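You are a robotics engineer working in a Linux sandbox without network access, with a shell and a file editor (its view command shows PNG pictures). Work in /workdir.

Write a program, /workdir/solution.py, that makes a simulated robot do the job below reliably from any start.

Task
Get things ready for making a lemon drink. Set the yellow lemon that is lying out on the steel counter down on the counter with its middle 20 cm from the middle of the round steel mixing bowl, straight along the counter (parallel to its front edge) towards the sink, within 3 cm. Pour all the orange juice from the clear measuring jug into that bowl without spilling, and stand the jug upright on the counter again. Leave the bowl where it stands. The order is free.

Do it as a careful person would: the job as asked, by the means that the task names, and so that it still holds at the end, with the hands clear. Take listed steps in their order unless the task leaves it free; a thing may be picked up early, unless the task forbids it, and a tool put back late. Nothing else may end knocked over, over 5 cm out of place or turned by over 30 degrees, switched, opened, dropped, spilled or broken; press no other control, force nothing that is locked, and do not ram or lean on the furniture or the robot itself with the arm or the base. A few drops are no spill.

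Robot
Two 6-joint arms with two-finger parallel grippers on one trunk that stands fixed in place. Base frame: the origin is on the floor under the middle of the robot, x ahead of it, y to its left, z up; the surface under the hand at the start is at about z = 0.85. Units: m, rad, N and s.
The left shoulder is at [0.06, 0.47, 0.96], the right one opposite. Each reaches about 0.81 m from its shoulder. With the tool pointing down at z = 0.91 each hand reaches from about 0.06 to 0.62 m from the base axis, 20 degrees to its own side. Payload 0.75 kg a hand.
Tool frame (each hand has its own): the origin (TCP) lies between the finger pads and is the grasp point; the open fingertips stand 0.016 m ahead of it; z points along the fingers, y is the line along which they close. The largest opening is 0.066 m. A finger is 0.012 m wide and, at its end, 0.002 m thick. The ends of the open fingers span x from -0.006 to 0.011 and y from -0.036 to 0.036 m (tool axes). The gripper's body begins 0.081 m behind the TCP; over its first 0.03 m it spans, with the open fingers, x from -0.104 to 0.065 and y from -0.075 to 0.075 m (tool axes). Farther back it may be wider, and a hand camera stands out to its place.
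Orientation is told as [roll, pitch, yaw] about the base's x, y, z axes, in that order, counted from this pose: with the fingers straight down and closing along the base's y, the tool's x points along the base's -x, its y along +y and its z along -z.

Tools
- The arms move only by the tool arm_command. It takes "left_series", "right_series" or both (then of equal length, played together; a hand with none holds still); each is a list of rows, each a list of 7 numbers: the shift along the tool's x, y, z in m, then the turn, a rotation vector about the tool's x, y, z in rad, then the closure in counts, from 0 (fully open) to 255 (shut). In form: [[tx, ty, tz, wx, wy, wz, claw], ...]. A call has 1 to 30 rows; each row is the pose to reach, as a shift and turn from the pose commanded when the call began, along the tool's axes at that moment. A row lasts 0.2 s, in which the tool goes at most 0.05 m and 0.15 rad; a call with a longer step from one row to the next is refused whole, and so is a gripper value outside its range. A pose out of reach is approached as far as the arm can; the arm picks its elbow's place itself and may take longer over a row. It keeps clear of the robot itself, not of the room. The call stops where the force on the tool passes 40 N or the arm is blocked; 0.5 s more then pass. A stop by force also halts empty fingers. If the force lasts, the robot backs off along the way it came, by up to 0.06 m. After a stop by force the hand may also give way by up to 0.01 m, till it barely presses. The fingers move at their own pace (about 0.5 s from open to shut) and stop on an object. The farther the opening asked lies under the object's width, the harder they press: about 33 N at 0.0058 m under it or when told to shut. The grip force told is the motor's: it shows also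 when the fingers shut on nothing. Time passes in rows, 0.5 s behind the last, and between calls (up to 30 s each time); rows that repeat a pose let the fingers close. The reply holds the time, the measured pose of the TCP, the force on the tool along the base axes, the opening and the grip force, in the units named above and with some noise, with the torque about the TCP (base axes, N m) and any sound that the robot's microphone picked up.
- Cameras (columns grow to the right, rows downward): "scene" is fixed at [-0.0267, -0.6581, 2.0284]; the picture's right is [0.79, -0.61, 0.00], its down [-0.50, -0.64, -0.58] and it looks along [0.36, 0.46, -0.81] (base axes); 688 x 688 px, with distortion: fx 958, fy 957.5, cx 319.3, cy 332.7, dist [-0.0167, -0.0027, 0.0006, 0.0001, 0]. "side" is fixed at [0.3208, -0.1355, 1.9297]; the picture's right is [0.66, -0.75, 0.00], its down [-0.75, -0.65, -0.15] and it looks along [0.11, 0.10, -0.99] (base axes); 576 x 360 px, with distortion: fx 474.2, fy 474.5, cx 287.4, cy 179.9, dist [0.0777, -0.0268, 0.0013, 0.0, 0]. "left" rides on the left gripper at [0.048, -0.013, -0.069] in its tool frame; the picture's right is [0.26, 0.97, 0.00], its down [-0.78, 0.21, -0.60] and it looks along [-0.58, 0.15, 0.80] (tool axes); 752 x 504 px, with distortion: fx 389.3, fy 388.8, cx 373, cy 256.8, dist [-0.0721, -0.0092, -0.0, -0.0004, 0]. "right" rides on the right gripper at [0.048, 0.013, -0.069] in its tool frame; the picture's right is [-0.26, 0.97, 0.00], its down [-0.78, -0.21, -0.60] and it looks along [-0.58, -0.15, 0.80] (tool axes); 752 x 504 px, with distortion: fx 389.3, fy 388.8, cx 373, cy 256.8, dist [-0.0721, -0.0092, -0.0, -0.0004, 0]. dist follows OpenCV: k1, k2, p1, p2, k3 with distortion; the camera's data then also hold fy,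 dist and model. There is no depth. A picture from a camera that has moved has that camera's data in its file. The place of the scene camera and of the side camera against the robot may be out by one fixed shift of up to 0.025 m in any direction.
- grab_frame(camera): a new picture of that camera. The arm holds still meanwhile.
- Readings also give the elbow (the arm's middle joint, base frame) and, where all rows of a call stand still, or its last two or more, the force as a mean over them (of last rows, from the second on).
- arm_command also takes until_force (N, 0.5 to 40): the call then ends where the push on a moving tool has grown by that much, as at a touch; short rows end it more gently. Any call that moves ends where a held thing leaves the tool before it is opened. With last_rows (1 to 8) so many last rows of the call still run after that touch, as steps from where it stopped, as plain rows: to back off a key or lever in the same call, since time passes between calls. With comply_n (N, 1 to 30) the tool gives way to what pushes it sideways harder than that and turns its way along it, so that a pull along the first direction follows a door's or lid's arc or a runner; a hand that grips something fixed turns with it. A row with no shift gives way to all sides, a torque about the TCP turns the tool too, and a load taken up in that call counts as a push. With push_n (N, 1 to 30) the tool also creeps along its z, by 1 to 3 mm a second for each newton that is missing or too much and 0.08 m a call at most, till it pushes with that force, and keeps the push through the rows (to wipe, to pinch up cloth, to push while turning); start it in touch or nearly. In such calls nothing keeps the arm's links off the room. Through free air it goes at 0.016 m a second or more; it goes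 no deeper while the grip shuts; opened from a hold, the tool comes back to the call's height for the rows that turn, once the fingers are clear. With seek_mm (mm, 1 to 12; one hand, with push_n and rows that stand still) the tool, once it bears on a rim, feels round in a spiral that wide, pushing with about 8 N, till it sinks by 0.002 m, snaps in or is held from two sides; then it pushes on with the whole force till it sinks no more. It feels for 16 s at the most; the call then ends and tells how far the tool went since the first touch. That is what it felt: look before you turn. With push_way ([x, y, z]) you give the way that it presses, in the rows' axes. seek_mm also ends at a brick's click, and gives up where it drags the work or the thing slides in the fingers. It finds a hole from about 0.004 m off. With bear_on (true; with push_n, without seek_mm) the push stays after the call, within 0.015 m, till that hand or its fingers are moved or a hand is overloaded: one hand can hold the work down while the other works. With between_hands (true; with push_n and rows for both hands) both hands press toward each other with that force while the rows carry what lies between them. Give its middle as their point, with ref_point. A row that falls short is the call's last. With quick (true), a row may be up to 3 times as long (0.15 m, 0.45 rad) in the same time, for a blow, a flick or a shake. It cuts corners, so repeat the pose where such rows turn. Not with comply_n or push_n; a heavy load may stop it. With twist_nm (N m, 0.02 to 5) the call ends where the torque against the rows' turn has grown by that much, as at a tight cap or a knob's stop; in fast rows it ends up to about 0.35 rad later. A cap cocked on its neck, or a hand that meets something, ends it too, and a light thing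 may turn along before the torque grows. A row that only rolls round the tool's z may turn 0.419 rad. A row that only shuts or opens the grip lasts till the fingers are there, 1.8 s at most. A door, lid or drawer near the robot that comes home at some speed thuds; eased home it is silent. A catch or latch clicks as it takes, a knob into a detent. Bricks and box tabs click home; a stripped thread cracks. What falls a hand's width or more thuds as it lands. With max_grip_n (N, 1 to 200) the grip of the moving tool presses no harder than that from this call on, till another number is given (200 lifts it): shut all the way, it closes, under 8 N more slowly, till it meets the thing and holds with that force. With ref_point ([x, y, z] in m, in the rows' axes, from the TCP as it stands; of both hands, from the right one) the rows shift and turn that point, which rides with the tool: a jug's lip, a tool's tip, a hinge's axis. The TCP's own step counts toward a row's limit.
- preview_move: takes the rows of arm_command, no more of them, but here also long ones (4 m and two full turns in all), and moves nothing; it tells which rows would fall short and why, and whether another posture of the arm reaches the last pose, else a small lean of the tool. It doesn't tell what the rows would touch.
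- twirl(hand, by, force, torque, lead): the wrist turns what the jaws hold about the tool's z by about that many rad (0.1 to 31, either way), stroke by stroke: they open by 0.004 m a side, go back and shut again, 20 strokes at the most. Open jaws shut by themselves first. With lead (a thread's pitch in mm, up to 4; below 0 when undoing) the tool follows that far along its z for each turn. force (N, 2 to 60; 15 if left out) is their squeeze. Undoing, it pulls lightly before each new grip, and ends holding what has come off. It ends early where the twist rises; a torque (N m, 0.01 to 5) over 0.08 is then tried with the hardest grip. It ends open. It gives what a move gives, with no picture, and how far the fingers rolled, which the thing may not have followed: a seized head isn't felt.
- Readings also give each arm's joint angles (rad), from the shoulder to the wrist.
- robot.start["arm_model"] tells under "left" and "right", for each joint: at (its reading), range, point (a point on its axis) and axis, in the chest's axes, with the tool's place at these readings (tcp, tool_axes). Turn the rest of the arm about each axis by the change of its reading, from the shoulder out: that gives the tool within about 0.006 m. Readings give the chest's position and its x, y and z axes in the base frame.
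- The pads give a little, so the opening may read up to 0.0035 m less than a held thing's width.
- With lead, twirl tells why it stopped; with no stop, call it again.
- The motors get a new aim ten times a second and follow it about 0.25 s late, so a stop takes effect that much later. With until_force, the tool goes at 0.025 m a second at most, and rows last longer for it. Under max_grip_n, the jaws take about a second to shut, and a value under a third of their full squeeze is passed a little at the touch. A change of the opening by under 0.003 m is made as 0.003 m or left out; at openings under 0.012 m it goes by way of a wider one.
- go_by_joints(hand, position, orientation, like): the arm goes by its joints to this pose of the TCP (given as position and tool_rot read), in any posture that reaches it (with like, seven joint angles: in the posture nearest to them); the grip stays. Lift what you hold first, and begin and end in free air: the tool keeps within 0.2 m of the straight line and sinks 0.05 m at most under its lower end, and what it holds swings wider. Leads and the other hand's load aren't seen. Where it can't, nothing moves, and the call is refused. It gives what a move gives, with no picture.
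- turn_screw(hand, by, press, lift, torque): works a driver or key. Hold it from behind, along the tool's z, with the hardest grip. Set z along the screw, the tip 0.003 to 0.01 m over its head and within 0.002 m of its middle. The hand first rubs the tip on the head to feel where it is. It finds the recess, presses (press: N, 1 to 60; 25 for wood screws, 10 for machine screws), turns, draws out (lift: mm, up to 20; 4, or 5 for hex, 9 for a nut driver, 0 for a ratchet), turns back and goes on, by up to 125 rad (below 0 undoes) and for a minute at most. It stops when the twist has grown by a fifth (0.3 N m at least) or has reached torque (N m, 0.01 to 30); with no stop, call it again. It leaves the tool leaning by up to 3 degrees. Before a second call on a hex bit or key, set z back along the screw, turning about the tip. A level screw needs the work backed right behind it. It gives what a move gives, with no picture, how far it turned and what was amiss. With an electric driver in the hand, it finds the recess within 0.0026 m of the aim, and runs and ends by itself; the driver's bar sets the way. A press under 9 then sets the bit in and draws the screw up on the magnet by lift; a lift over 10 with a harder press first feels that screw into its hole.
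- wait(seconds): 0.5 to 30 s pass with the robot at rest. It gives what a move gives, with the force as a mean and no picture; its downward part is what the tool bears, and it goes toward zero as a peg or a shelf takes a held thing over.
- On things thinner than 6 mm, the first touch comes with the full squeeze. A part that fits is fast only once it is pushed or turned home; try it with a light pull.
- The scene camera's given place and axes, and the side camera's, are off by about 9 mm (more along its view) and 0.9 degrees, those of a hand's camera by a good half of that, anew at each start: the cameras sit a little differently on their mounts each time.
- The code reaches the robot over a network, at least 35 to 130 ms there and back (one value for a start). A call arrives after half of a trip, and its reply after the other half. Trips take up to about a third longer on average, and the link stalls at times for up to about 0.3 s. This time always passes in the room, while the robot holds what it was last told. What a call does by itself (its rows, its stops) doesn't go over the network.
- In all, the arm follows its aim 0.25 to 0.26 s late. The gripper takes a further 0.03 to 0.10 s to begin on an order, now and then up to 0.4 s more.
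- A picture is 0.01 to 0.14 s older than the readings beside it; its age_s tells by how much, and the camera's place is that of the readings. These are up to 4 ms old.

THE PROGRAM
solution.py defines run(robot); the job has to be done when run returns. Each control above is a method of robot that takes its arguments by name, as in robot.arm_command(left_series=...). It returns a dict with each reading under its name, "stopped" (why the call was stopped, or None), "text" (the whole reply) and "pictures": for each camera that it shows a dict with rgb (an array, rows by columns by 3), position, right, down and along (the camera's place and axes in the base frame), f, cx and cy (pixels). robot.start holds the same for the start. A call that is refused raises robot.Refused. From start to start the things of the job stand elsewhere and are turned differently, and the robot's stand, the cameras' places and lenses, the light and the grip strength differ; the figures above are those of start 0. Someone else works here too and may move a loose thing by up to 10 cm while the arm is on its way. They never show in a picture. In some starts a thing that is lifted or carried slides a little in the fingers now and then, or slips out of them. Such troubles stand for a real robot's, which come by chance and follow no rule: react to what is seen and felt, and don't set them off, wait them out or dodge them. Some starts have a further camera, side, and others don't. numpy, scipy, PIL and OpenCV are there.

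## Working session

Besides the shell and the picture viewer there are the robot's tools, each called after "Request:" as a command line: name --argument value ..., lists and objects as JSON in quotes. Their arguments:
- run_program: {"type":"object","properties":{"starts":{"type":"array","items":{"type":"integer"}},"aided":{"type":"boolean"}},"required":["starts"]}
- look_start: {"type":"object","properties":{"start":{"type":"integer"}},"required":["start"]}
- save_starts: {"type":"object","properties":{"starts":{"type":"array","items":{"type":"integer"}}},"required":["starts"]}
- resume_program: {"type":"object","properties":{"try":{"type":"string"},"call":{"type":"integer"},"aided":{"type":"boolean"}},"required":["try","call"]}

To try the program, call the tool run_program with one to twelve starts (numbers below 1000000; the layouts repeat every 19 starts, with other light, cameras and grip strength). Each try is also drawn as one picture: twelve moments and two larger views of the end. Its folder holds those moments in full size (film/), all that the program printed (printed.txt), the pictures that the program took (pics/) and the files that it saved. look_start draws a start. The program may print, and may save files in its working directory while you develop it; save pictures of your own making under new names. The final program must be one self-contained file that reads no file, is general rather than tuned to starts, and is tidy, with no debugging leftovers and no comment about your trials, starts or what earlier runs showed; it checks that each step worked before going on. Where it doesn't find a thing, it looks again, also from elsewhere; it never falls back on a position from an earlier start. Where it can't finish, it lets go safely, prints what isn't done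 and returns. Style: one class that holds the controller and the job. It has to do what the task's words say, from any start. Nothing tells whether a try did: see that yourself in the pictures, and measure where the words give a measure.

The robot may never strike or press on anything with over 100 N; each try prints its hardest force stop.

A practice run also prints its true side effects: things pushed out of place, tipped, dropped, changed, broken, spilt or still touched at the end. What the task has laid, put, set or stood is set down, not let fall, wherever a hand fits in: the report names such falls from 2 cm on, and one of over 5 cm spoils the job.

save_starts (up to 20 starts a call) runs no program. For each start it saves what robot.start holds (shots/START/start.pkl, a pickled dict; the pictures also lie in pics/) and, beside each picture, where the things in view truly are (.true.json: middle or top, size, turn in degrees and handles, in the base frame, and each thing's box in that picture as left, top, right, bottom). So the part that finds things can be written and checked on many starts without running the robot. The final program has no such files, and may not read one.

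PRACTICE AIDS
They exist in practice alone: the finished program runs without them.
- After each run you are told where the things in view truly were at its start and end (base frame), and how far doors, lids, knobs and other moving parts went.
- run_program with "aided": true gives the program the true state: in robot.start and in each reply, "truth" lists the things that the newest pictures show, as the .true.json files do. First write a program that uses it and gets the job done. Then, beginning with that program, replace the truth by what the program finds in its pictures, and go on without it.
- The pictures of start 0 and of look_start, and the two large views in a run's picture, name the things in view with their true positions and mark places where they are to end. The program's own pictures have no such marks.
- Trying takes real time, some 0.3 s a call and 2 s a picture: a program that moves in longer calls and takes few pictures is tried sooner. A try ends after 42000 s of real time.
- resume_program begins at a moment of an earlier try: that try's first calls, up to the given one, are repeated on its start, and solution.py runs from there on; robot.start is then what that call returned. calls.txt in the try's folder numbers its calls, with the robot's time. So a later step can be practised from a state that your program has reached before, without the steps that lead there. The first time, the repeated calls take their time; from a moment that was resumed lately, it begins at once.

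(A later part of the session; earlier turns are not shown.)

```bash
        j = s.robot.truth.get('printed measuring jug')
        if j is None: return None
        y = np.radians(j['yaw']); c = np.array(j['centre']) - .0133 * towards(y); c[2] -= .0725
        return c, about_z(y)
    def say(s, *a): print(f"[{s.state['clock']:.0f}]", *a, flush=True)
    def hand_view(s):
        v = super().hand_view(); s.snap('view'); return v
    def snap(s, tag, cam=None):
        if cam: s.robot.grab_frame(camera=cam)
        s.log.append(dict(tag=tag, cam=cam or 'right', pic=s.robot.pic, truth=dict(s.robot.truth), read={k: v for k, v in s.state.items() if k not in ('pictures', 'truth', 'arm_model')}, aim=s.aim, jug=s.jug, lemon=s.lemon, level=s.level, mount=s.mount, bowl=s.bowl))
    def track(s, view, shape, pose, reach, spin):
        p, r = super().track(view, shape, pose, reach, spin)
        s.log[-1]['fit'] = (shape.__name__, p); s.say('  track', shape.__name__, f'#{len(s.log)-1} rate {r:.2f} shift', mm(p[0] - pose[0]), 'rot', np.degrees(turn_of(p[1] @ pose[1].T)).round(1)); return p, r
    def jug_in(s, view, near):
        p = super().jug_in(view, near)
        if p: s.log[-1]['fit'] = ('jug_shape', p)
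        s.say('  jug_in', f'#{len(s.log)-1}', p and f"match {s.match(view, s.jug_shape, p):.2f} juice {s.juice_share(view, p):.2f}"); return p
    def lemon_near(s, view, reach):
        p = super().lemon_near(view, reach)
        if p: s.log[-1]['fit'] = ('lemon_shape', p)
        s.say('  lemon_near', f'#{len(s.log)-1}', p and (mm(p[0] - s.lemon[0]), round(np.degrees(heading(p[1][:, 0]))), round(s.match(view, s.lemon_shape, p, 'colour'), 2))); return p
    def find_bowl(s):
        super().find_bowl(); b = s.t('steel mixing bowl')
        s.say('bowl', s.bowl, 'mount', mm(s.mount - s.given_mount), round(s.mount_rate, 2), 'shifts', {k: mm(v) for k, v in s.shifts.items()}, b is not None and ('err', mm((s.bowl - b)[:2])))
    def find_jug(s):
        super().find_jug(); j = s.tjug()
        s.say('jug', s.jug[0], round(np.degrees(heading(s.jug[1][:, 0]))), 'level', round(s.level, 4), j and ('err', mm(s.jug[0] - j[0]), round(np.degrees(heading(j[1].T @ s.jug[1][:, 0])))))
    def find_lemon(s):
        super().find_lemon(); l, b = s.t('lemon'), s.t('steel mixing bowl')
        s.say('lemon', s.lemon[0], 'miss', {n: mm((p[0] - s.seen_bowl[n] - .2 * TO_SINK)[:2]) for n, p in s.seen_lemon.items() if n in s.seen_bowl}, l is not None and ('true miss', mm((l - b - .2 * TO_SINK)[:2])))
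    def take_jug(s, hold):
        j0 = s.tjug(); r = super().take_jug(hold); s.hold = hold
        if s.robot.truth: s.snap('shut', 'right')
        j = s.tjug(); s.say('took jug w', r[0], 'dip', round(np.degrees(np.arcsin(-hold[1][2, 2]))), 'twist', np.degrees(turn_of(r[1])).round(1), j and ('nudged', mm(j[0] - j0[0]), round(np.degrees(heading(j0[1].T @ j[1][:, 0])))))
        return r
    def held(s, tag):
        if not s.robot.truth: return
        s.snap(tag, list(s.shifts)[-1]); j = s.robot.truth['printed measuring jug']; p, a = s.pose()
        ja = a @ s.hold[1]; jp = p + a @ s.hold[0]; c = jp + ja @ [.0133, 0, .0725]
        s.say('  ', tag, 'tilt', j['tilt'], 'read', round(np.degrees(np.arccos(ja[2, 2]))), 'centre true-read', mm(np.array(j['centre']) - c), 'low', j['foot_top_z'][0], 'lip-bowl', mm((np.array(j['centre']) + ja @ (JUG_LIP - [.0133, 0, .0725]) - s.t('steel mixing bowl'))[:2]), 'trail', mm(s.aim[0] - p), 'F', round(np.linalg.norm(s.state['right_ft_force'])), 'w', s.state['right_gripper_width'])
    tipping_now = False
    def play(s, poses, **k):
        r = super().play(poses, **k)
        if s.tipping_now and len(poses) > 8: s.held('tip')
        return r
    def tip(s, poses):
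        s.held('staged')
        if s.robot.truth: s.snap('inhand', 'right')
        s.say('tip span', round(max(np.linalg.norm(s.wrist(p)) for p in poses), 3), 'bowl', s.bowl)
        s.tipping_now = True
        try: super().tip(poses)
        finally: s.tipping_now = False
        if s.robot.truth: s.snap('inhand2', 'right')
    def take_lemon(s, grip):
        l0 = s.t('lemon'); s.say('take lemon bearing', round(np.degrees(heading(grip[1][:, 1]))) - 90, 'dip', round(np.degrees(np.arctan2(-grip[1][2, 2], -grip[1][2, 0]))))
        super().take_lemon(grip)
        if s.robot.truth: s.snap('shut', 'right')
        s.say('took lemon w', s.held_width, s.state['right_grasp_force'], l0 is not None and ('nudged', mm(s.t('lemon') - l0), 'tcp-lemon', mm(s.pose()[0] - s.t('lemon'))))
    def let_go(s):
        if s.robot.truth and s.opening == 0:
            s.snap('down', 'right'); n = 'lemon' if s.release == FULL_OPENING else 'printed measuring jug'; t = s.robot.truth[n]
            s.say('  down', n, t['centre'], 'tilt', t['tilt'], 'foot', t['foot_top_z'][0], 'trail', mm(s.aim[0] - s.pose()[0]))
        super().let_go()
    def turn_jug(s, plan):
        s.say('TURN JUG for', plan.__name__); super().turn_jug(plan)
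    def plan_stand(s, hold):
        p = super().plan_stand(hold); s.say('stand shift', mm(p[0] - s.jug[0]), round(np.degrees(heading(s.jug[1].T @ p[1][:, 0])))); return p


def run(robot):
    d = Dev(Spy(robot)); t = time.process_time()
    try: d.work()
    finally:
        d.say('END fmax', round(d.robot.fmax), 'cpu', round(time.process_time() - t))
        pickle.dump((d.log, dict(robot.start)), open('log.pkl', 'wb'))
EOF
cat > build.sh <<'EOF'
#!/bin/sh
cd /workdir && cat head.py arm.py vision.py plan.py job.py $@ > solution.py && python3 -m py_compile solution.py
EOF
chmod +x build.sh && ./build.sh dev.py && wc -l solution.py && cat > tp.py <<'EOF'
import pickle,sys,json,glob,time
exec(''.join(open(f).read() for f in('head.py','arm.py','vision.py','plan.py','job.py')))
np.set_printoptions(precision=3,suppress=True,linewidth=200)
mm=lambda v:np.round(np.array(v)*1000).astype(int).tolist()
class Fake:
    def __init__(s,start): s.start=start
c=LemonDrink(Fake(pickle.load(open('shots/0/start.pkl','rb'))));c.level=.028
def layout(s):
    T={}
    for f in glob.glob(f'shots/{s}/pics/*.true.json'):
        for t in json.load(open(f))['things']: T[t['name']]=t
    j=T['printed measuring jug'];y=np.radians(j['yaw']);p=np.array(j['centre'])-.0133*towards(y);p[2]=.85
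    c.jug=(p,about_z(y));c.lemon=(np.array(T['lemon']['centre']),about_z(np.radians(T['lemon']['yaw'])));c.bowl=np.array(T['steel mixing bowl']['centre']);c.bowl[2]=.85
if __name__=='__main__':
  for s in range(19):
    layout(s);t=time.time();cost,plan=c.plan_pour();side,hold=plan;tc,poses=c.plan_tipping(side,hold);c.aim=poses[0]
    t1=time.time();st=c.plan_stand(hold);t2=time.time();sh=mm(st[0]-c.jug[0]),round(heading(c.jug[1].T@st[1][:,0]),1);c.jug=st
    d=pickle.load(open(f'shots/{s}/start.pkl','rb'));e=LemonDrink(Fake(d));e.glance(d['pictures'])
    print(s,side,round(cost,1),'stand',sh,'lemon',round(c.plan_lemon()[0],1),'t',round(t1-t,1),round(t2-t1,1),{n:(mm((p[0]-c.lemon[0]-e.seen_bowl[n]+c.bowl)[:2]),round((np.degrees(heading(c.lemon[1].T@p[1][:,0]))+90)%180-90)) for n,p in e.seen_lemon.items()})
EOF
python3 tp.py
```

```text
1286 solution.py
0 1 2.3 stand ([0, 0, 0], 0.0) lemon 0.2 t 0.7 0.1 {'scene': ([-4, 1], -5), 'side': ([1, 2], -1)}
1 -1 3.4 stand ([0, 0, 0], -0.0) lemon 0.5 t 0.6 0.1 {'scene': ([-7, -8], -6), 'side': ([0, -4], -3)}
2 -1 1.0 stand ([0, 0, 0], -0.0) lemon 1.1 t 0.1 0.3 {'scene': ([5, -3], 3), 'side': ([1, -2], -8)}
3 1 2.0 stand ([-1, -27, 0], -0.5) lemon 1.1 t 0.3 1.2 {'scene': ([-11, -3], -10), 'side': ([2, 4], 2)}
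4 -1 0.7 stand ([0, 0, 0], 0.0) lemon 0.2 t 0.1 0.1 {'scene': ([1, -3], 3), 'side': ([1, -2], -1)}
5 -1 4.6 stand ([0, 0, 0], 0.0) lemon 1.0 t 0.7 0.2 {'scene': ([-2, 5], -4), 'side': ([-7, -2], -2)}
6 -1 3.7 stand ([0, 0, 0], -0.0) lemon 0.6 t 0.6 0.2 {'scene': ([-1, -3], -3), 'side': ([-4, -6], 0)}
7 1 3.3 stand ([0, 0, 0], -0.0) lemon 0.2 t 0.5 0.2 {'scene': ([-3, -12], 0), 'side': ([1, -4], -5)}
8 1 0.7 stand ([0, 0, 0], -0.0) lemon 0.4 t 0.1 0.1 {'scene': ([1, 4], -3), 'side': ([-1, 3], 1)}
9 -1 6.9 stand ([0, 0, 0], 0.5) lemon 1.2 t 0.7 0.2 {'scene': ([-5, -4], 0), 'side': ([-4, -3], -1)}
10 1 3.9 stand ([0, 0, 0], -0.5) lemon 0.2 t 0.5 0.3 {'scene': ([-10, 3], -1), 'side': ([0, 0], -1)}
11 1 2.5 stand ([0, 0, 0], -0.5) lemon 1.0 t 0.4 0.3 {'scene': ([-3, 4], -5), 'side': ([-1, 2], 1)}
12 -1 3.2 stand ([0, 0, 0], -0.0) lemon 1.4 t 0.6 0.2 {'scene': ([2, -1], 5), 'side': ([1, -4], 2)}
13 1 1.7 stand ([0, 0, 0], 0.5) lemon 2.0 t 0.1 0.3 {'scene': ([8, -7], 2), 'side': ([-1, -3], -5)}
14 -1 2.9 stand ([0, 0, 0], -0.5) lemon 0.9 t 0.1 0.3 {'scene': ([0, 0], -10), 'side': ([-1, -1], 5)}
15 -1 2.5 stand ([0, 0, 0], -0.0) lemon 1.1 t 0.5 0.1 {'scene': ([1, -10], 5), 'side': ([1, 0], 1)}
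16 -1 4.7 stand ([18, -60, 0], 0.0) lemon 1.8 t 0.7 0.5 {'scene': ([1, 0], -4), 'side': ([0, -3], -5)}
17 1 0.9 stand ([0, 0, 0], -0.0) lemon 0.2 t 0.1 0.1 {'scene': ([0, -3], -1), 'side': ([1, -4], -3)}
18 -1 1.9 stand ([0, 0, 0], -0.0) lemon 0.2 t 0.4 0.1 {'scene': ([1, -3], 1), 'side': ([-1, -2], -2)}
```

```bash
cd /workdir && ls && cat build.sh && cat head.py arm.py
```

```text
__pycache__
a.txt
arm.py
b.txt
build.sh
d1.py
dev.py
dl.py
e1.py
e2.py
e3.py
explib.py
fh.py
fing.py
fing2.py
fit0.py
head.py
job.py
lg.py
mont.py
pics
plan.py
plan0.py
plan1.py
runs
shots
solution.py
start0
t1.py
t2.py
t3.py
t3b.py
t4.py
t5.py
tp.py
tp2.py
tv.py
v
vision.py
zoom.py
#!/bin/sh
cd /workdir && cat head.py arm.py vision.py plan.py job.py $@ > solution.py && python3 -m py_compile solution.py
"""Pour the orange juice into the mixing bowl and lay the lemon 20 cm beside it.

The right arm does the work. Things are found by fitting the outlines of their
shapes to the pictures: coarsely in the fixed cameras, closely in the hand's.
A pose is a pair of a place and a matrix whose columns are its axes.
"""
import itertools

import cv2
import numpy as np
from scipy.spatial.transform import Rotation

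UP = np.array([0.0, 0.0, 1.0])
FLAT = np.array([1.0, 1.0, 0.0])
SHIFT_X, SHIFT_Y, SHIFT_Z, TURN_X, TURN_Y, TURN_Z = np.eye(6)

# The counter runs along y. Small things may lie anywhere on it, tall ones stand along its back.
COUNTER_Z = 0.85
TO_SINK = np.array([0.0, -1.0, 0.0])
WORK_AREA = ((0.22, 0.72), (-0.62, 0.40))
STANDING_ROOM = ((0.39, 0.45), (-0.44, 0.0))
LOW_CLUTTER, HIGH_CLUTTER, CLUTTER_X = 0.04, 0.28, 0.68

BOWL_RADIUS, BOWL_HEIGHT = 0.129, 0.125
LEMON_HALF_LENGTH, LEMON_RADIUS = 0.040, 0.0287
LEMON_GAP, LEMON_TOLERANCE = 0.20, 0.03

# The jug's frame lies in the middle of its foot, with x towards the handle.
JUG_HEIGHT, JUG_FOOT_RADIUS, JUG_RIM_RADIUS = 0.145, 0.050, 0.060
JUG_LIP = np.array([-0.071, 0.0, 0.1448])
JUG_POINTS = np.array([(radius * np.cos(angle), radius * np.sin(angle), height)
                       for radius, height in ((JUG_FOOT_RADIUS, 0.0), (-JUG_LIP[0], JUG_HEIGHT))
                       for angle in np.linspace(0, 2 * np.pi, 12, endpoint=False)])
HANDLE_X, HANDLE_TOP, HANDLE_END, HANDLE_BEND = 0.0943, 0.134, 0.034, 0.016
HANDLE_HALF_WIDTH, HANDLE_HALF_THICKNESS = 0.0114, 0.0052
HANDLE_GRIP = np.array([HANDLE_X, 0.0, 0.095])

TOOL_DOWN = np.diag([-1.0, 1.0, -1.0])
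UPPER_ARM, FOREARM, HAND, ELBOW_OFFSET = 0.3058, 0.30, 0.20, 0.196
MAX_SPAN = 0.597
FULL_OPENING = 0.066
# The outline of one open fingertip in the tool's frame.
FINGER = np.array([[0.0111, 0.0416, 0.0004], [0.0074, 0.034, 0.0184],
                   [-0.002, 0.033, 0.0161], [-0.0089, 0.0348, -0.0029]])
# Corners of the hand behind its fingertips: finger roots, rail, what stands out to both sides, wrist.
HAND_POINTS = np.array(
    [(x, y, -0.055) for x in (-0.025, 0.025) for y in (-0.06, 0.06)]
    + [(x, y, z) for x in (-0.035, 0.035) for y in (-0.075, 0.0, 0.075) for z in (-0.081, -0.125)]
    + [(-0.11, y, z) for y in (-0.03, 0.03) for z in (-0.081, -0.135)]
    + [(0.062, y, z) for y in (0.0, 0.026) for z in (-0.065, -0.095)]
    + [(x, y, z) for x in (-0.035, 0.035) for y in (-0.035, 0.035) for z in (-0.17, -0.22)])

JUG_STANDOFF, JUG_OPENING, GRIP_DEPTH = 0.10, 0.033, 0.004
POUR_GAP, FULL_TILT = 0.035, 116
LEMON_LIFT, LEMON_SQUEEZE = 0.035, 15
ROUNDS = 8


def turn(vector):
    return Rotation.from_rotvec(vector).as_matrix()


def turn_of(matrix):
    return Rotation.from_matrix(matrix).as_rotvec()


def about_y(angle):
    c, s = np.cos(angle), np.sin(angle)
    return np.array([[c, 0.0, s], [0.0, 1.0, 0.0], [-s, 0.0, c]])


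def about_z(angle):
    c, s = np.cos(angle), np.sin(angle)
    return np.array([[c, -s, 0.0], [s, c, 0.0], [0.0, 0.0, 1.0]])


def unit(vector):
    return vector / (np.linalg.norm(vector, axis=-1, keepdims=True) + 1e-12)


def heading(vector):
    return float(np.arctan2(vector[1], vector[0]))


def towards(angle):
    return np.array([np.cos(angle), np.sin(angle), 0.0])


def apart(a, b):
    return float(np.linalg.norm((a - b)[:2]))


def inside(place, area):
    return all(low <= value <= high for value, (low, high) in zip(place, area))


def raised(pose, lift):
    return pose[0] + lift * UP, pose[1]


def drawn_back(pose, distance):
    return pose[0] - distance * pose[1][:, 2], pose[1]


def turned(pose, pivot, rotation):
    return pivot + rotation @ (pose[0] - pivot), rotation @ pose[1]


def tool_for(thing, hold):
    """The tool's pose that puts a held thing in a pose; hold is the thing's pose in the tool's frame."""
    axes = thing[1] @ hold[1].T
    return thing[0] - axes @ hold[0], axes


def tightness(gap):
    return np.inf if gap < 0.01 else 4 * max(1 - gap / 0.04, 0.0) ** 2


def cheapest(options):
    """Of (cost, plan) pairs the one that costs least; its plan is None if none is possible."""
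    cost, plan = min(options, key=lambda option: option[0], default=(np.inf, None))
    return cost, plan if np.isfinite(cost) else None


def ranked(options):
    return sorted((option for option in options if np.isfinite(option[0])), key=lambda option: option[0])


def steps(reach, step):
    return np.linspace(-reach, reach, 2 * int(round(reach / step)) + 1)


def grid(*ranges):
    """Moves (three shifts, three turns) from one (way, values) pair for each dimension."""
    ways = np.array([way for way, _ in ranges], float)
    return np.array(list(itertools.product(*(values for _, values in ranges)))) @ ways


def ring(radius, height, angles):
    return np.stack([radius * np.cos(angles), radius * np.sin(angles), height + 0 * angles], -1)


def pieces(points):
    return np.stack([points[:-1], points[1:]], 1)


def line(start, end, count):
    return pieces(np.linspace(start, end, count + 1))


class LemonDrink:
    """The arm's controller, its eyes and the job. A step that fails raises RuntimeError."""

    def __init__(self, robot):
        self.robot = robot
        self.state = robot.start
        model, pictures = robot.start["arm_model"]["right"], robot.start["pictures"]
        self.shoulder = np.array(robot.start["chest position"]) + model["point"][1]
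        self.limits = np.delete(model["range"], 2, 0)
        self.aim = place, axes = self.pose()
        self.opening = self.release = FULL_OPENING
        self.held_width = None

        picture = pictures["right"]
        self.camera_axes = np.array([picture["right"], picture["down"], picture["along"]]) @ axes
        self.given_mount = self.mount = axes.T @ (picture["position"] - place)
        self.mount_rate = 0.3

        # For each fixed camera: where it last saw things, and how far that is from where the hand finds them.
        self.shifts = {name: np.zeros(3) for name in ("scene", "side") if name in pictures}
        self.seen_bowl, self.seen_lemon = {}, {}
        self.bowl = self.jug = self.lemon = None
        self.bowl_checked = False
        self.level = 0.0
        self.poured = False
        self.lemon_miss = np.inf

    # ----------------------------------------------------------- kinematics

    def pose(self):
        axes = Rotation.from_euler("xyz", self.state["right_tool_rot"]).as_matrix() @ TOOL_DOWN
        return np.array(self.state["right_position"]), axes

    @staticmethod
    def pointing(bearing, dip):
        """Tool axes that point along a bearing and dip below level; the fingers close level."""
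        return about_z(bearing) @ about_y(np.pi / 2 + dip)

    def wrist(self, pose):
        return pose[0] - HAND * pose[1][:, 2] - self.shoulder

    def forward(self, joints):
        waist, shoulder, elbow, twist, bend, roll = joints
        upper = about_z(waist) @ about_y(shoulder + ELBOW_OFFSET)
        fore = about_z(waist) @ about_y(shoulder + elbow)
        axes = fore @ about_z(twist) @ about_y(bend) @ about_z(roll)
        return self.shoulder + UPPER_ARM * upper[:, 2] + FOREARM * fore[:, 2] + HAND * axes[:, 2], axes

    def inverse(self, pose):
        """Joint angles with the elbow up, for the pose or the nearest one in reach."""
        wrist = self.wrist(pose)
        span = min(max(np.linalg.norm(wrist), 0.02), UPPER_ARM + FOREARM - 1e-6)
        lean = np.arctan2(np.hypot(wrist[0], wrist[1]), wrist[2])
        upper = lean - np.arccos((UPPER_ARM ** 2 + span ** 2 - FOREARM ** 2) / (2 * UPPER_ARM * span))
        fore = lean + np.arccos((FOREARM ** 2 + span ** 2 - UPPER_ARM ** 2) / (2 * FOREARM * span))
        rest = (about_z(heading(wrist)) @ about_y(fore)).T @ pose[1]
        return np.array([heading(wrist), upper - ELBOW_OFFSET, fore - upper + ELBOW_OFFSET,
                         heading(rest[:, 2]), np.arctan2(np.hypot(rest[0, 2], rest[1, 2]), rest[2, 2]),
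                         np.arctan2(rest[2, 1], -rest[2, 0])])

    def strain(self, poses):
        """How awkward a path is for the joints: 0 is easy, infinity is impossible."""
        wrists = np.array([self.wrist(pose) for pose in poses])
        slack = MAX_SPAN - np.linalg.norm(wrists, axis=1).max()
        if slack < 0:
            return np.inf
        joints = np.array([self.inverse(pose) for pose in poses])
        margins = np.array([
            slack / 0.025,
            (np.linalg.norm(wrists[:, :2], axis=1).min() - 0.07) / 0.08,
            (min((joints - self.limits[:, 0]).min(), (self.limits[:, 1] - joints).min()) - 0.1) / 0.2,
            (joints[:, 4].min() - 0.1) / 0.3,
            (1.5 - np.abs(np.diff(joints, axis=0)).max(initial=0.0)) / 0.5])
        return np.inf if margins.min() < 0 else float((np.maximum(1 - margins, 0) ** 2).sum())

    def clearance(self, poses, ignore=None, floor=LOW_CLUTTER, body=HAND_POINTS):
        """The least gap between the hand, or another body, and the counter or what stands on it."""
        points = np.vstack([body @ axes.T + place for place, axes in poses])
        gaps = [points[:, 2] - COUNTER_Z - floor,
                np.maximum(CLUTTER_X - points[:, 0], points[:, 2] - COUNTER_Z - HIGH_CLUTTER)]
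        posts = []
        if self.bowl is not None:
            posts.append((self.bowl, BOWL_RADIUS, BOWL_HEIGHT))
        if self.lemon is not None and ignore != "lemon":
            posts.append((self.lemon[0], LEMON_HALF_LENGTH, 2 * LEMON_RADIUS))
        if self.jug is not None and ignore != "jug":
            place, axes = self.jug
            posts += [(place + x * axes[:, 0], radius, JUG_HEIGHT)
                      for x, radius in ((0.0, JUG_RIM_RADIUS), (-0.05, 0.024), (0.08, 0.022))]
        for place, radius, height in posts:
            beside = np.linalg.norm((points - place)[:, :2], axis=1) - radius
            above = points[:, 2] - COUNTER_Z - height
            gaps.append(np.where((beside > 0) & (above > 0), np.hypot(beside, above),
                                 np.maximum(beside, above)))
        return float(min(gap.min() for gap in gaps))

    def cost(self, poses, ignore=None, floor=LOW_CLUTTER):
        return self.strain(poses) + tightness(self.clearance(poses, ignore, floor))

    # --------------------------------------------------------------- moving

    @staticmethod
    def between(start, end, step=0.03, swing=0.1):
        """Poses on the straight way from one pose to another, without the first."""
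        shift, spin = end[0] - start[0], turn_of(end[1] @ start[1].T)
        count = int(max(np.linalg.norm(shift) / step, np.linalg.norm(spin) / swing)) + 1
        return [(start[0] + shift * i / count, turn(spin * i / count) @ start[1])
                for i in range(1, count + 1)]

    def swung(self, start, end):
        """Poses that turn about the vertical, the wrist on an arc round the shoulder; without the first."""
        arcs, leans = [], []
        for pose in (start, end):
            wrist = self.wrist(pose)
            aside = heading(about_z(-heading(wrist) - np.pi / 2) @ pose[1][:, 1])
            arcs.append([np.linalg.norm(wrist[:2]), wrist[2], heading(wrist), aside])
            leans.append(about_z(-heading(wrist) - aside) @ pose[1])
        change, spin = np.subtract(arcs[1], arcs[0]), turn_of(leans[1] @ leans[0].T)
        count = int(max(np.linalg.norm(end[0] - start[0]) / 0.016, abs(change[2:]).sum() / 0.07)) + 2
        poses = []
        for share in np.linspace(0, 1, count + 1)[1:]:
            share -= np.sin(2 * np.pi * share) / (4 * np.pi)
            radius, height, azimuth, aside = arcs[0] + share * change
            axes = about_z(azimuth + aside) @ turn(share * spin) @ leans[0]
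            poses.append((self.shoulder + radius * towards(azimuth) + height * UP + HAND * axes[:, 2], axes))
        return poses

    def play(self, poses, **options):
        """Command the poses, one a row. False if the arm was stopped on the way."""
        poses = [pose for a, b in zip([self.aim] + poses, poses) for pose in self.between(a, b, 0.048, 0.145)]
        closure = int(round(255 * (1 - self.opening / FULL_OPENING)))
        for first in range(0, len(poses), 30):
            place, axes = self.aim
            part = poses[first:first + 30]
            rows = [[*(axes.T @ (p - place)).tolist(), *turn_of(axes.T @ a).tolist(), closure]
                    for p, a in part]
            self.state = self.robot.arm_command(right_series=rows, **options)
            self.aim = self.pose() if self.state["stopped"] else part[-1]
            if self.held_width and self.state["right_gripper_width"] < 0.5 * self.held_width:
                self.held_width = None
                raise RuntimeError("what the hand held has slipped out")
            if self.state["stopped"]:
                return False
        return True

    def move(self, poses):
        if not self.play(poses):
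            raise RuntimeError(f"the arm was stopped: {self.state['stopped']}")

    def set_opening(self, opening, **options):
        self.opening, self.held_width = opening, None
        self.play([self.aim] * 3, **options)
        return self.state["right_gripper_width"]

    def lead(self, pose):
        """The command for a pose, given how far the soft joints now trail their command."""
        place, axes = self.pose()
        shift, spin = self.aim[0] - place, turn_of(self.aim[1] @ axes.T)
        shift *= min(1.0, 0.035 / (np.linalg.norm(shift) + 1e-9))
        spin *= min(1.0, 0.12 / (np.linalg.norm(spin) + 1e-9))
        return pose[0] + shift, turn(spin) @ pose[1]

    def slide(self, pose, within=0.002):
        """Go straight to a pose, and shift the command until the readings tell that pose."""
        for _ in range(6):
            place, axes = self.pose()
            if np.linalg.norm(place - pose[0]) < within and np.linalg.norm(turn_of(axes @ pose[1].T)) < 10 * within:
                break
            self.move(self.between(self.aim, self.lead(pose), 0.014, 0.05))

    def nearest(self, poses):
        place, axes = self.pose()
        return int(np.argmin([np.linalg.norm(p - place) + 0.1 * np.linalg.norm(a - axes) for p, a in poses]))

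    def follow(self, poses, size=16):
        """Take a load along a path in parts, easing the joints' trail into each. Goes on after two stops."""
        stops = 0
        while poses:
            part = [self.lead(pose) for pose in poses[:size]]
            error = np.clip(self.aim[0] - (2 * part[0][0] - part[min(1, len(part) - 1)][0]), -0.015, 0.015)
            if self.play([(place + share * error, axes) for (place, axes), share
                          in zip(part, np.linspace(1, 0, len(part) + 1)[1:])]):
                poses = poses[size:]
                continue
            stops += 1
            if stops > 2:
                raise RuntimeError(f"the arm was stopped: {self.state['stopped']}")
            poses = poses[self.nearest(poses[:size]):]

    def joint_path(self, waypoints):
        poses = [self.forward(waypoints[0])]
        for a, b in zip(waypoints, waypoints[1:]):
            for joints in np.linspace(a, b, int(np.abs(b - a).max() / 0.02) + 2)[1:]:
                place, axes = self.forward(joints)
                if np.linalg.norm(place - poses[-1][0]) > 0.025 or np.abs(axes - poses[-1][1]).max() > 0.08:
                    poses.append((place, axes))
        return poses[1:] + [self.forward(waypoints[-1])]

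    def lifted_joints(self, pose, lift):
        """Joints for the pose drawn back along the fingers and lifted, within easy reach."""
        if not lift:
            return self.inverse(pose)
        place, axes = raised(drawn_back(pose, 0.3 * lift), lift)
        while np.linalg.norm(self.wrist((place, axes))) > MAX_SPAN - 0.01:
            place = place - 0.01 * unit(self.wrist((place, axes)) * FLAT + 0.1 * UP)
        return np.clip(self.inverse((place, axes)), self.limits[:, 0] + 0.1, self.limits[:, 1] - 0.1)

    def travel(self, pose):
        """Take the empty hand to a pose by the joints, over the top where the direct way is tight."""
        wanted = min(0.06, self.clearance([self.aim, pose]) - 0.004)
        ways = []
        for lift in (0.0, 0.06, 0.12, 0.2):
            way = self.joint_path([self.inverse(self.aim), self.lifted_joints(self.aim, lift),
                                   self.lifted_joints(pose, lift), self.inverse(pose)])
            ways.append((-self.clearance(way), way))
            if -ways[-1][0] >= wanted:
                break
        self.move(cheapest(ways)[1])
```

```bash
cd /workdir && cat vision.py
```

```text
    # ------------------------------------------------------------- pictures

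    def view_of(self, camera):
        return self.develop(self.robot.grab_frame(camera=camera)["pictures"][camera])

    @staticmethod
    def develop(picture):
        """A picture with its colour cast and brightness evened out, and its camera."""
        rgb = picture["rgb"].astype(np.float32)
        light = rgb.mean(2)
        mid = rgb[(light > 0.5 * np.percentile(light, 75)) & (light <= max(np.median(light), 220))] + 1
        rgb /= np.median(mid / mid.mean(1, keepdims=True), 0)
        rgb = cv2.GaussianBlur(rgb * np.float32(130.0 / np.median(mid)), (0, 0), 0.8)
        return {"rgb": rgb, "hsv": cv2.split(cv2.cvtColor(rgb, cv2.COLOR_RGB2HSV)),
                "edges": {}, "free": np.ones(light.shape, np.uint8),
                "place": np.array(picture["position"]),
                "axes": np.array([picture["right"], picture["down"], picture["along"]]),
                "focal": np.array([picture["f"], picture.get("fy", picture["f"])]),
                "middle": np.array([picture["cx"], picture["cy"]]),
                "dist": np.array(picture.get("dist", np.zeros(5)), float)}

    def hand_view(self):
        """A picture of the hand camera with the fingers masked, and the tool's place as read."""
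        view = self.view_of("right")
        left, _, right = np.linalg.svd(view["axes"].T @ self.camera_axes)
        axes = left @ right
        view["tool"] = view["place"] - axes @ self.given_mount
        if self.opening == FULL_OPENING and self.mount_rate < 0.55:
            self.find_mount(view)
        view["place"] = view["tool"] + axes @ self.mount
        closed = np.array([0.0, (FULL_OPENING - self.state["right_gripper_width"]) / 2, 0.0])
        for side in (1, -1):
            corners = self.project(view, ((FINGER - closed) * [1, side, 1]) @ axes.T + view["tool"])
            corners[[0, 3]] += 2000 * unit(corners[[0, 3]] - corners[[1, 2]])
            cv2.fillPoly(view["free"], [corners.astype(np.int32)], 0)
        view["free"] = cv2.erode(view["free"], np.ones((13, 13)))
        return view

    def find_mount(self, view):
        """Correct where the hand camera sits by where it sees the open fingertips."""
        view = dict(view, place=self.given_mount, axes=self.camera_axes, edges={})
        moves = grid((SHIFT_X, steps(0.016, 0.001)), (SHIFT_Y, steps(0.014, 0.001)), (SHIFT_Z, steps(0.02, 0.002)))
        pose, _ = self.sweep(view, self.finger_shape, (np.zeros(3), np.eye(3)), moves)
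        pose, rate = self.fit(view, self.finger_shape, pose, [0.001, 0.001, 0.0015, 0.004, 0.004, 0.008],
                              blurs=(2.0, 1.2, 0.8))
        if rate > self.mount_rate:
            self.mount, self.mount_rate = self.given_mount - pose[0], rate

    @staticmethod
    def project(view, points):
        """Pixels of points; those far outside the view land far outside the picture."""
        seen = (points - view["place"]) @ view["axes"].T
        depth = np.maximum(seen[..., 2], 1e-3)
        x, y = seen[..., 0] / depth, seen[..., 1] / depth
        k1, k2, p1, p2, k3 = view["dist"]
        r2 = np.minimum(x * x + y * y, 2.0)
        gain = 1 + r2 * (k1 + r2 * (k2 + r2 * k3)) + 2 * (p1 * y + p2 * x).clip(-0.01, 0.01)
        return np.stack([x * gain + p2 * r2, y * gain + p1 * r2], -1) * view["focal"] + view["middle"]

    @staticmethod
    def at_height(view, pixel, height):
        bent = ((np.asarray(pixel) - view["middle"]) / view["focal"]).reshape(1, 1, 2)
        x, y = cv2.undistortPoints(bent, np.eye(3), view["dist"]).ravel()
        way = np.array([x, y, 1.0]) @ view["axes"]
        return view["place"] + way * (height - view["place"][2]) / min(way[2], -1e-3)

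    @staticmethod
    def sample(field, pixels):
        flat = pixels.reshape(-1, pixels.shape[-2], 2).astype(np.float32)
        values = cv2.remap(field, flat, None, cv2.INTER_LINEAR, borderMode=cv2.BORDER_CONSTANT)
        return values.reshape(pixels.shape[:-1] + field.shape[2:])

    @staticmethod
    def edges(view, kind, blur):
        """Edge directions as doubled angles, so that faint outlines count as strong ones do."""
        fields = view["edges"]
        if kind not in fields:
            red, green, blue = cv2.split(view["rgb"])
            colour = (red + green) / 2 - blue
            layers = [colour] if kind == "colour" else [(red + green + blue) / 3, 0.5 * colour]
            slopes = [(cv2.Sobel(layer, cv2.CV_32F, 1, 0), cv2.Sobel(layer, cv2.CV_32F, 0, 1))
                      for layer in layers]
            xx, yy, xy = (sum(s[i] * s[j] for s in slopes) for i, j in ((0, 0), (1, 1), (0, 1)))
            floor = 4 * np.median(xx + yy) + (90.0 if kind == "colour" else 12.0) ** 2
            scale = cv2.dilate(xx + yy, np.ones((3, 3))) + floor
            fields[kind] = np.dstack([yy - xx, -2 * xy]) * (view["free"] / scale)[..., None]
        if (kind, blur) not in fields:
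            fields[kind, blur] = cv2.GaussianBlur(fields[kind], (0, 0), blur)
        return fields[kind, blur]

    @staticmethod
    def orange(view):
        hue, saturation, _ = view["hsv"]
        return (np.clip((saturation - 0.1) / 0.25, 0, 1) * ((hue > 12) & (hue < 40))).astype(np.float32)

    # --------------------------------------------------------------- shapes
    # A shape gives its outline, in short pieces, as seen from a point of its own frame.

    @staticmethod
    def finger_shape(_eye):
        finger = np.vstack([line(a, b, count) for a, b, count in zip(FINGER, FINGER[1:], (12, 8, 12))])
        return np.vstack([finger, finger * [1, -1, 1]])

    @staticmethod
    def bowl_shape(_eye):
        angles = np.linspace(0, 2 * np.pi, 61)
        return np.vstack([pieces(ring(BOWL_RADIUS, BOWL_HEIGHT - 0.002, angles)),
                          pieces(ring(BOWL_RADIUS - 0.006, BOWL_HEIGHT - 0.001, angles))])

    @staticmethod
    def lemon_shape(eye):
        size = np.array([LEMON_HALF_LENGTH, LEMON_RADIUS, LEMON_RADIUS])
        eye = eye / size
        across = unit(np.cross(eye, [1.0, 0.01, 0.0]))
        along = unit(np.cross(eye, across))
        angles = np.linspace(0, 2 * np.pi, 73)[:, None]
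        circle = np.sqrt(max(1 - 1 / (eye @ eye), 0)) * (np.cos(angles) * across + np.sin(angles) * along)
        return pieces((eye / (eye @ eye) + circle) * size)

    @staticmethod
    def wall_radius(height):
        return JUG_FOOT_RADIUS + (JUG_RIM_RADIUS - JUG_FOOT_RADIUS) * height / JUG_HEIGHT

    @staticmethod
    def rim_shape(_eye, spout=0.0):
        angles = np.linspace(-np.pi, np.pi, 73)
        bulge = spout * np.sin(np.clip(1 - (np.pi - np.abs(angles)) / 0.51, 0, 1) * np.pi / 2) ** 2
        return pieces(ring(JUG_RIM_RADIUS - 0.0005 - bulge * (JUG_LIP[0] + JUG_RIM_RADIUS), JUG_HEIGHT, angles))

    def wall_shape(self, eye):
        """The two flanks of the jug and the near edge of its foot."""
        half = np.arccos(min(self.wall_radius(eye[2]) / np.hypot(eye[0], eye[1]), 0.999))
        angles = heading(eye) + np.linspace(-half, half, 21)
        foot = ring(JUG_FOOT_RADIUS, 0.0, angles)
        top = ring(self.wall_radius(0.12), 0.12, angles)
        return np.vstack([pieces(foot), line(foot[0], top[0], 16), line(foot[-1], top[-1], 16)])

    @staticmethod
    def handle_shape(eye):
        x, z = HANDLE_X - HANDLE_BEND, HANDLE_TOP - HANDLE_BEND
        bend = np.linspace(0, np.pi / 2, 7)[1:-1]
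        spine = np.vstack([
            np.linspace([JUG_RIM_RADIUS + 0.002, 0, HANDLE_TOP], [x, 0, HANDLE_TOP], 5),
            np.stack([x + HANDLE_BEND * np.sin(bend), 0 * bend, z + HANDLE_BEND * np.cos(bend)], 1),
            np.linspace([HANDLE_X, 0, z], [HANDLE_X - 0.001, 0, HANDLE_END], 20)])
        way = unit(np.gradient(spine, axis=0))
        out = unit(np.cross(way, eye - spine))
        wide = np.array([0.0, HANDLE_HALF_WIDTH, 0.0])
        thick = np.cross(way, [0.0, HANDLE_HALF_THICKNESS, 0.0])
        a, b = (out @ wide)[:, None], (out * thick).sum(1, keepdims=True)
        flank = (a * wide + b * thick) / np.hypot(a, b)
        angles = np.linspace(0, np.pi, 6)[:, None]
        tip = spine[-1] + np.cos(angles) * flank[-1] + np.sin(angles) * 0.006 * way[-1]
        return np.vstack([pieces(spine + flank), pieces(spine - flank), pieces(tip)])

    def juice_shape(self, _eye, level):
        return pieces(ring(self.wall_radius(level) - 0.002, level, np.linspace(0, 2 * np.pi, 41)))

    def body_shape(self, eye):
        return np.vstack([self.rim_shape(eye), self.wall_shape(eye)])

    def jug_shape(self, eye):
        return np.vstack([self.rim_shape(eye, 1.0), self.wall_shape(eye), self.handle_shape(eye)])

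    def filled_jug_shape(self, eye):
        return np.vstack([self.jug_shape(eye)] + [self.juice_shape(eye, self.level)] * (self.level > 0))

    # ------------------------------------------------------- fitting shapes

    @staticmethod
    def outline(view, shape, pose):
        place, axes = pose
        return shape(axes.T @ (view["place"] - place)) @ axes.T + place

    def support(self, view, outline, kind, blur):
        """How well each piece of an outline lies on an edge of its own direction."""
        ends = self.project(view, outline)
        way = unit(ends[..., 1, :] - ends[..., 0, :])
        edge = self.sample(self.edges(view, kind, blur), ends.mean(-2))
        return edge[..., 0] * (way[..., 0] ** 2 - way[..., 1] ** 2) \
            + edge[..., 1] * 2 * way[..., 0] * way[..., 1]

    def match(self, view, shape, pose, kind="all", blur=0.8):
        """The mean support of as much of a shape as is in sight."""
        outline = self.outline(view, shape, pose)
        in_sight = self.sample(view["free"], self.project(view, outline.mean(1))).sum()
        return float(self.support(view, outline, kind, blur).sum() / max(in_sight, len(outline) / 4))

    def rates(self, view, outline, pivot, moves, kind, blur):
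        """The mean support of an outline after each move (a shift, and a turn about the pivot)."""
        rates = []
        for part in np.array_split(moves, 1 + len(moves) // 500):
            moved = (outline - pivot).reshape(-1, 3) @ turn(part[:, 3:]).transpose(0, 2, 1)
            moved = (moved + pivot + part[:, None, :3]).reshape(len(part), -1, 2, 3)
            rates.append(self.support(view, moved, kind, blur).mean(1))
        return np.concatenate(rates)

    def sweep(self, view, shape, pose, moves, kind="all", blur=2.0):
        """The best of the given moves of a shape, and the rates of them all."""
        rates = self.rates(view, self.outline(view, shape, pose), pose[0], moves, kind, blur)
        best = moves[rates.argmax()]
        return (pose[0] + best[:3], turn(best[3:]) @ pose[1]), rates

    @staticmethod
    def peaks(places, rates, count, gap):
        """The best-rated places that lie a gap apart, each with its rate."""
        for _ in range(count):
            best = places[rates.argmax()]
            yield best, rates.max()
            rates = np.where(np.linalg.norm(places - best, axis=1) < gap, -1.0, rates)

    def fit(self, view, shape, pose, spread, kind="all", blurs=(3.0, 2.0, 1.2, 0.8)):
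        """Draw a shape onto the picture's edges by ever narrower random search.

        spread tells how far each shift and turn may be off. Returns the pose and its rate.
        """
        place, axes = pose
        spread = np.asarray(spread, float)
        random = np.random.default_rng(0)
        mean, cover = np.zeros(6), np.eye(6)
        for blur in blurs:
            move = mean * spread
            eye = (turn(move[3:]) @ axes).T @ (view["place"] - place - move[:3])
            outline = shape(eye) @ axes.T + place
            pivot = outline.mean((0, 1))
            for _ in range(5):
                tries = np.vstack([mean, random.multivariate_normal(mean, cover, 400)])
                rates = self.rates(view, outline, pivot, tries * spread, kind, blur)
                best = tries[np.argsort(0.003 / blur * (tries ** 2).sum(1) - rates)[:40]]
                cover = 0.3 * cover + 0.7 * (best - mean).T @ (best - mean) / len(best)
                mean = best.mean(0)
            cover = 2.0 * cover + 1e-4 * np.eye(6)
        move = mean * spread
        return turned((place + move[:3], axes), pivot + move[:3], turn(move[3:])), float(rates[0])

    def track(self, view, shape, pose, reach, spin):
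        """The pose of a shape that lies within reach, and about spin in angle, of the one expected."""
        step = reach / 8
        moves = grid(*((way, steps(reach, step)) for way in (SHIFT_X, SHIFT_Y, SHIFT_Z)))
        rates = self.sweep(view, shape, pose, moves, blur=3.0)[1] - 0.02 * (moves ** 2).sum(1) / reach ** 2
        fits = [self.fit(view, shape, (pose[0] + shift, pose[1]), [step] * 3 + [spin] * 3)
                for shift, _ in self.peaks(moves[:, :3], rates, 3, 2.5 * step)]
        pose = max(fits, key=lambda fit: fit[1])[0]
        return pose, self.match(view, shape, pose)

    @staticmethod
    def levelled(view, pose):
        """The pose of a thing that is known to stand upright, and by what the hand's tilt is misread."""
        twist = Rotation.align_vectors([UP], [pose[1][:, 2]])[0].as_matrix()
        return turned(pose, view["tool"], twist), twist

    # ------------------------------------------------- things in one picture

    @staticmethod
    def area_grid(step):
        (x0, x1), (y0, y1) = WORK_AREA
        return grid((SHIFT_X, np.arange(x0, x1, step)), (SHIFT_Y, np.arange(y0, y1, step)))

    def bowl_in(self, view):
        """The likeliest middle of the bowl's foot, and its rate."""
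        pose, _ = self.sweep(view, self.bowl_shape, (COUNTER_Z * UP, np.eye(3)), self.area_grid(0.006))
        pose, rate = self.fit(view, self.bowl_shape, pose, [0.004, 0.004, 0, 0, 0, 0], blurs=(1.2, 0.8))
        return pose[0], rate

    def lemon_spot_in(self, view):
        """The place on the counter of the yellow patch that is nearest to the lemon in size, or None."""
        hue, saturation, value = view["hsv"]
        mask = (hue > 40) & (hue < 66) & (saturation > 0.55) & (value > 110)
        mask = cv2.morphologyEx(mask.astype(np.uint8), cv2.MORPH_OPEN, np.ones((3, 3)))
        _, _, stats, middles = cv2.connectedComponentsWithStats(mask)
        spots = []
        for area, middle in zip(stats[1:, cv2.CC_STAT_AREA], middles[1:]):
            place = self.at_height(view, middle, COUNTER_Z + LEMON_RADIUS)
            scale = view["focal"][0] / np.linalg.norm(place - view["place"])
            share = area / (np.pi * LEMON_RADIUS * LEMON_HALF_LENGTH * scale ** 2)
            if inside(place, WORK_AREA) and 0.25 < share < 2.5:
                spots.append((abs(np.log(share)), place))
        return cheapest(spots)[1]

    def lemon_in(self, view):
        """The pose of the lemon on the counter as seen from afar, or None."""
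        place = self.lemon_spot_in(view)
        if place is None:
            return None
        moves = grid((SHIFT_X, steps(0.024, 0.003)), (SHIFT_Y, steps(0.024, 0.003)))
        tries = [self.sweep(view, self.lemon_shape, (place, about_z(yaw)), moves, "colour")
                 for yaw in np.arange(0, np.pi, np.pi / 12)]
        pose = max(tries, key=lambda item: item[1].max())[0]
        pose, rate = self.fit(view, self.lemon_shape, pose, [0.003, 0.003, 0, 0, 0, 0.15], "colour", (1.2, 0.8))
        return pose if rate > 0.25 else None

    def lemon_near(self, view, reach):
        """The pose of the lemon close before the hand, where it may lie with either end up; or None."""
        place, axes = self.lemon
        moves = grid(*((way, steps(reach, reach / 8)) for way in (SHIFT_X, SHIFT_Y, SHIFT_Z)))
        fits = []
        for pitch in (-0.23, 0.0, 0.23):
            pose, _ = self.sweep(view, self.lemon_shape, (place, axes @ about_y(pitch)), moves, "colour", 3.0)
            fits.append(self.fit(view, self.lemon_shape, pose, [0.003] * 3 + [0.1, 0.1, 0.2]))
        pose = max(fits, key=lambda fit: fit[1])[0]
        if self.match(view, self.lemon_shape, pose, "colour") < 0.3:
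            return None
        return pose[0], about_z(heading(pose[1][:, 0]))

    def jug_spots_in(self, view):
        """Likely places of the filled jug, each after its rate: where orange lies inside its outline."""
        places = self.area_grid(0.008)[:, :3] + COUNTER_Z * UP
        disc = np.vstack([ring(r, 0.025, np.arange(0, 6.28, 0.006 / r)) for r in (0.015, 0.03, 0.042)])
        shares = self.sample(self.orange(view), self.project(view, places[:, None] + disc)).mean(1)
        moves = grid((SHIFT_X, steps(0.039, 0.003)), (SHIFT_Y, steps(0.039, 0.003)))
        spots = []
        for place, share in self.peaks(places, shares, 3, 0.1):
            pose, rates = self.sweep(view, self.body_shape, (place, np.eye(3)), moves, blur=1.2)
            spots.append((rates.max() + 0.1 * share, pose[0]))
        return spots

    def jug_in(self, view, near):
        """The jug's pose in a picture from above, by its rim, then its wall, then its handle; or None."""
        moves = grid((SHIFT_X, steps(0.14, 0.004)), (SHIFT_Y, steps(0.14, 0.004)), (SHIFT_Z, steps(0.016, 0.008)))
        _, rates = self.sweep(view, self.rim_shape, (near, np.eye(3)), moves, blur=3.0)
        leans = grid((TURN_X + JUG_HEIGHT * SHIFT_Y, steps(0.12, 0.015)),
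                     (TURN_Y - JUG_HEIGHT * SHIFT_X, steps(0.12, 0.015)))
        fits = []
        for shift, _ in self.peaks(moves[:, :3], rates, 3, 0.02):
            pose, _ = self.sweep(view, self.body_shape, (near + shift, np.eye(3)), leans, blur=3.0)
            fits.append(self.fit(view, self.body_shape, pose, [0.004, 0.004, 0.005, 0.04, 0.04, 0]))
        place, axes = max(fits, key=lambda fit: fit[1])[0]
        pose = max(((place, axes @ about_z(yaw)) for yaw in np.arange(0, 2 * np.pi, 0.04)),
                   key=lambda pose: self.match(view, self.jug_shape, pose, blur=2.0))
        pose, rate = self.fit(view, self.jug_shape, pose, [0.002] * 3 + [0.02, 0.02, 0.04], blurs=(2.0, 1.2, 0.8))
        return pose if rate > 0.28 else None

    def juice_share(self, view, pose):
        """How much of the jug's floor looks orange."""
        floor = np.vstack([ring(r, 0.004, np.arange(0, 6.28, 0.003 / r)) for r in np.arange(0.005, 0.046, 0.005)])
        return float(self.sample(self.orange(view), self.project(view, floor @ pose[1].T + pose[0])).mean())

    def level_in(self, view, pose):
        """The height of the juice in the jug; 0 if it is empty."""
        if self.juice_share(view, pose) < 0.25:
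            return 0.0
        return max(np.arange(0.004, 0.12, 0.0005), key=lambda level: self.match(
            view, lambda eye: self.juice_shape(eye, level), pose, "colour", 1.2))
```

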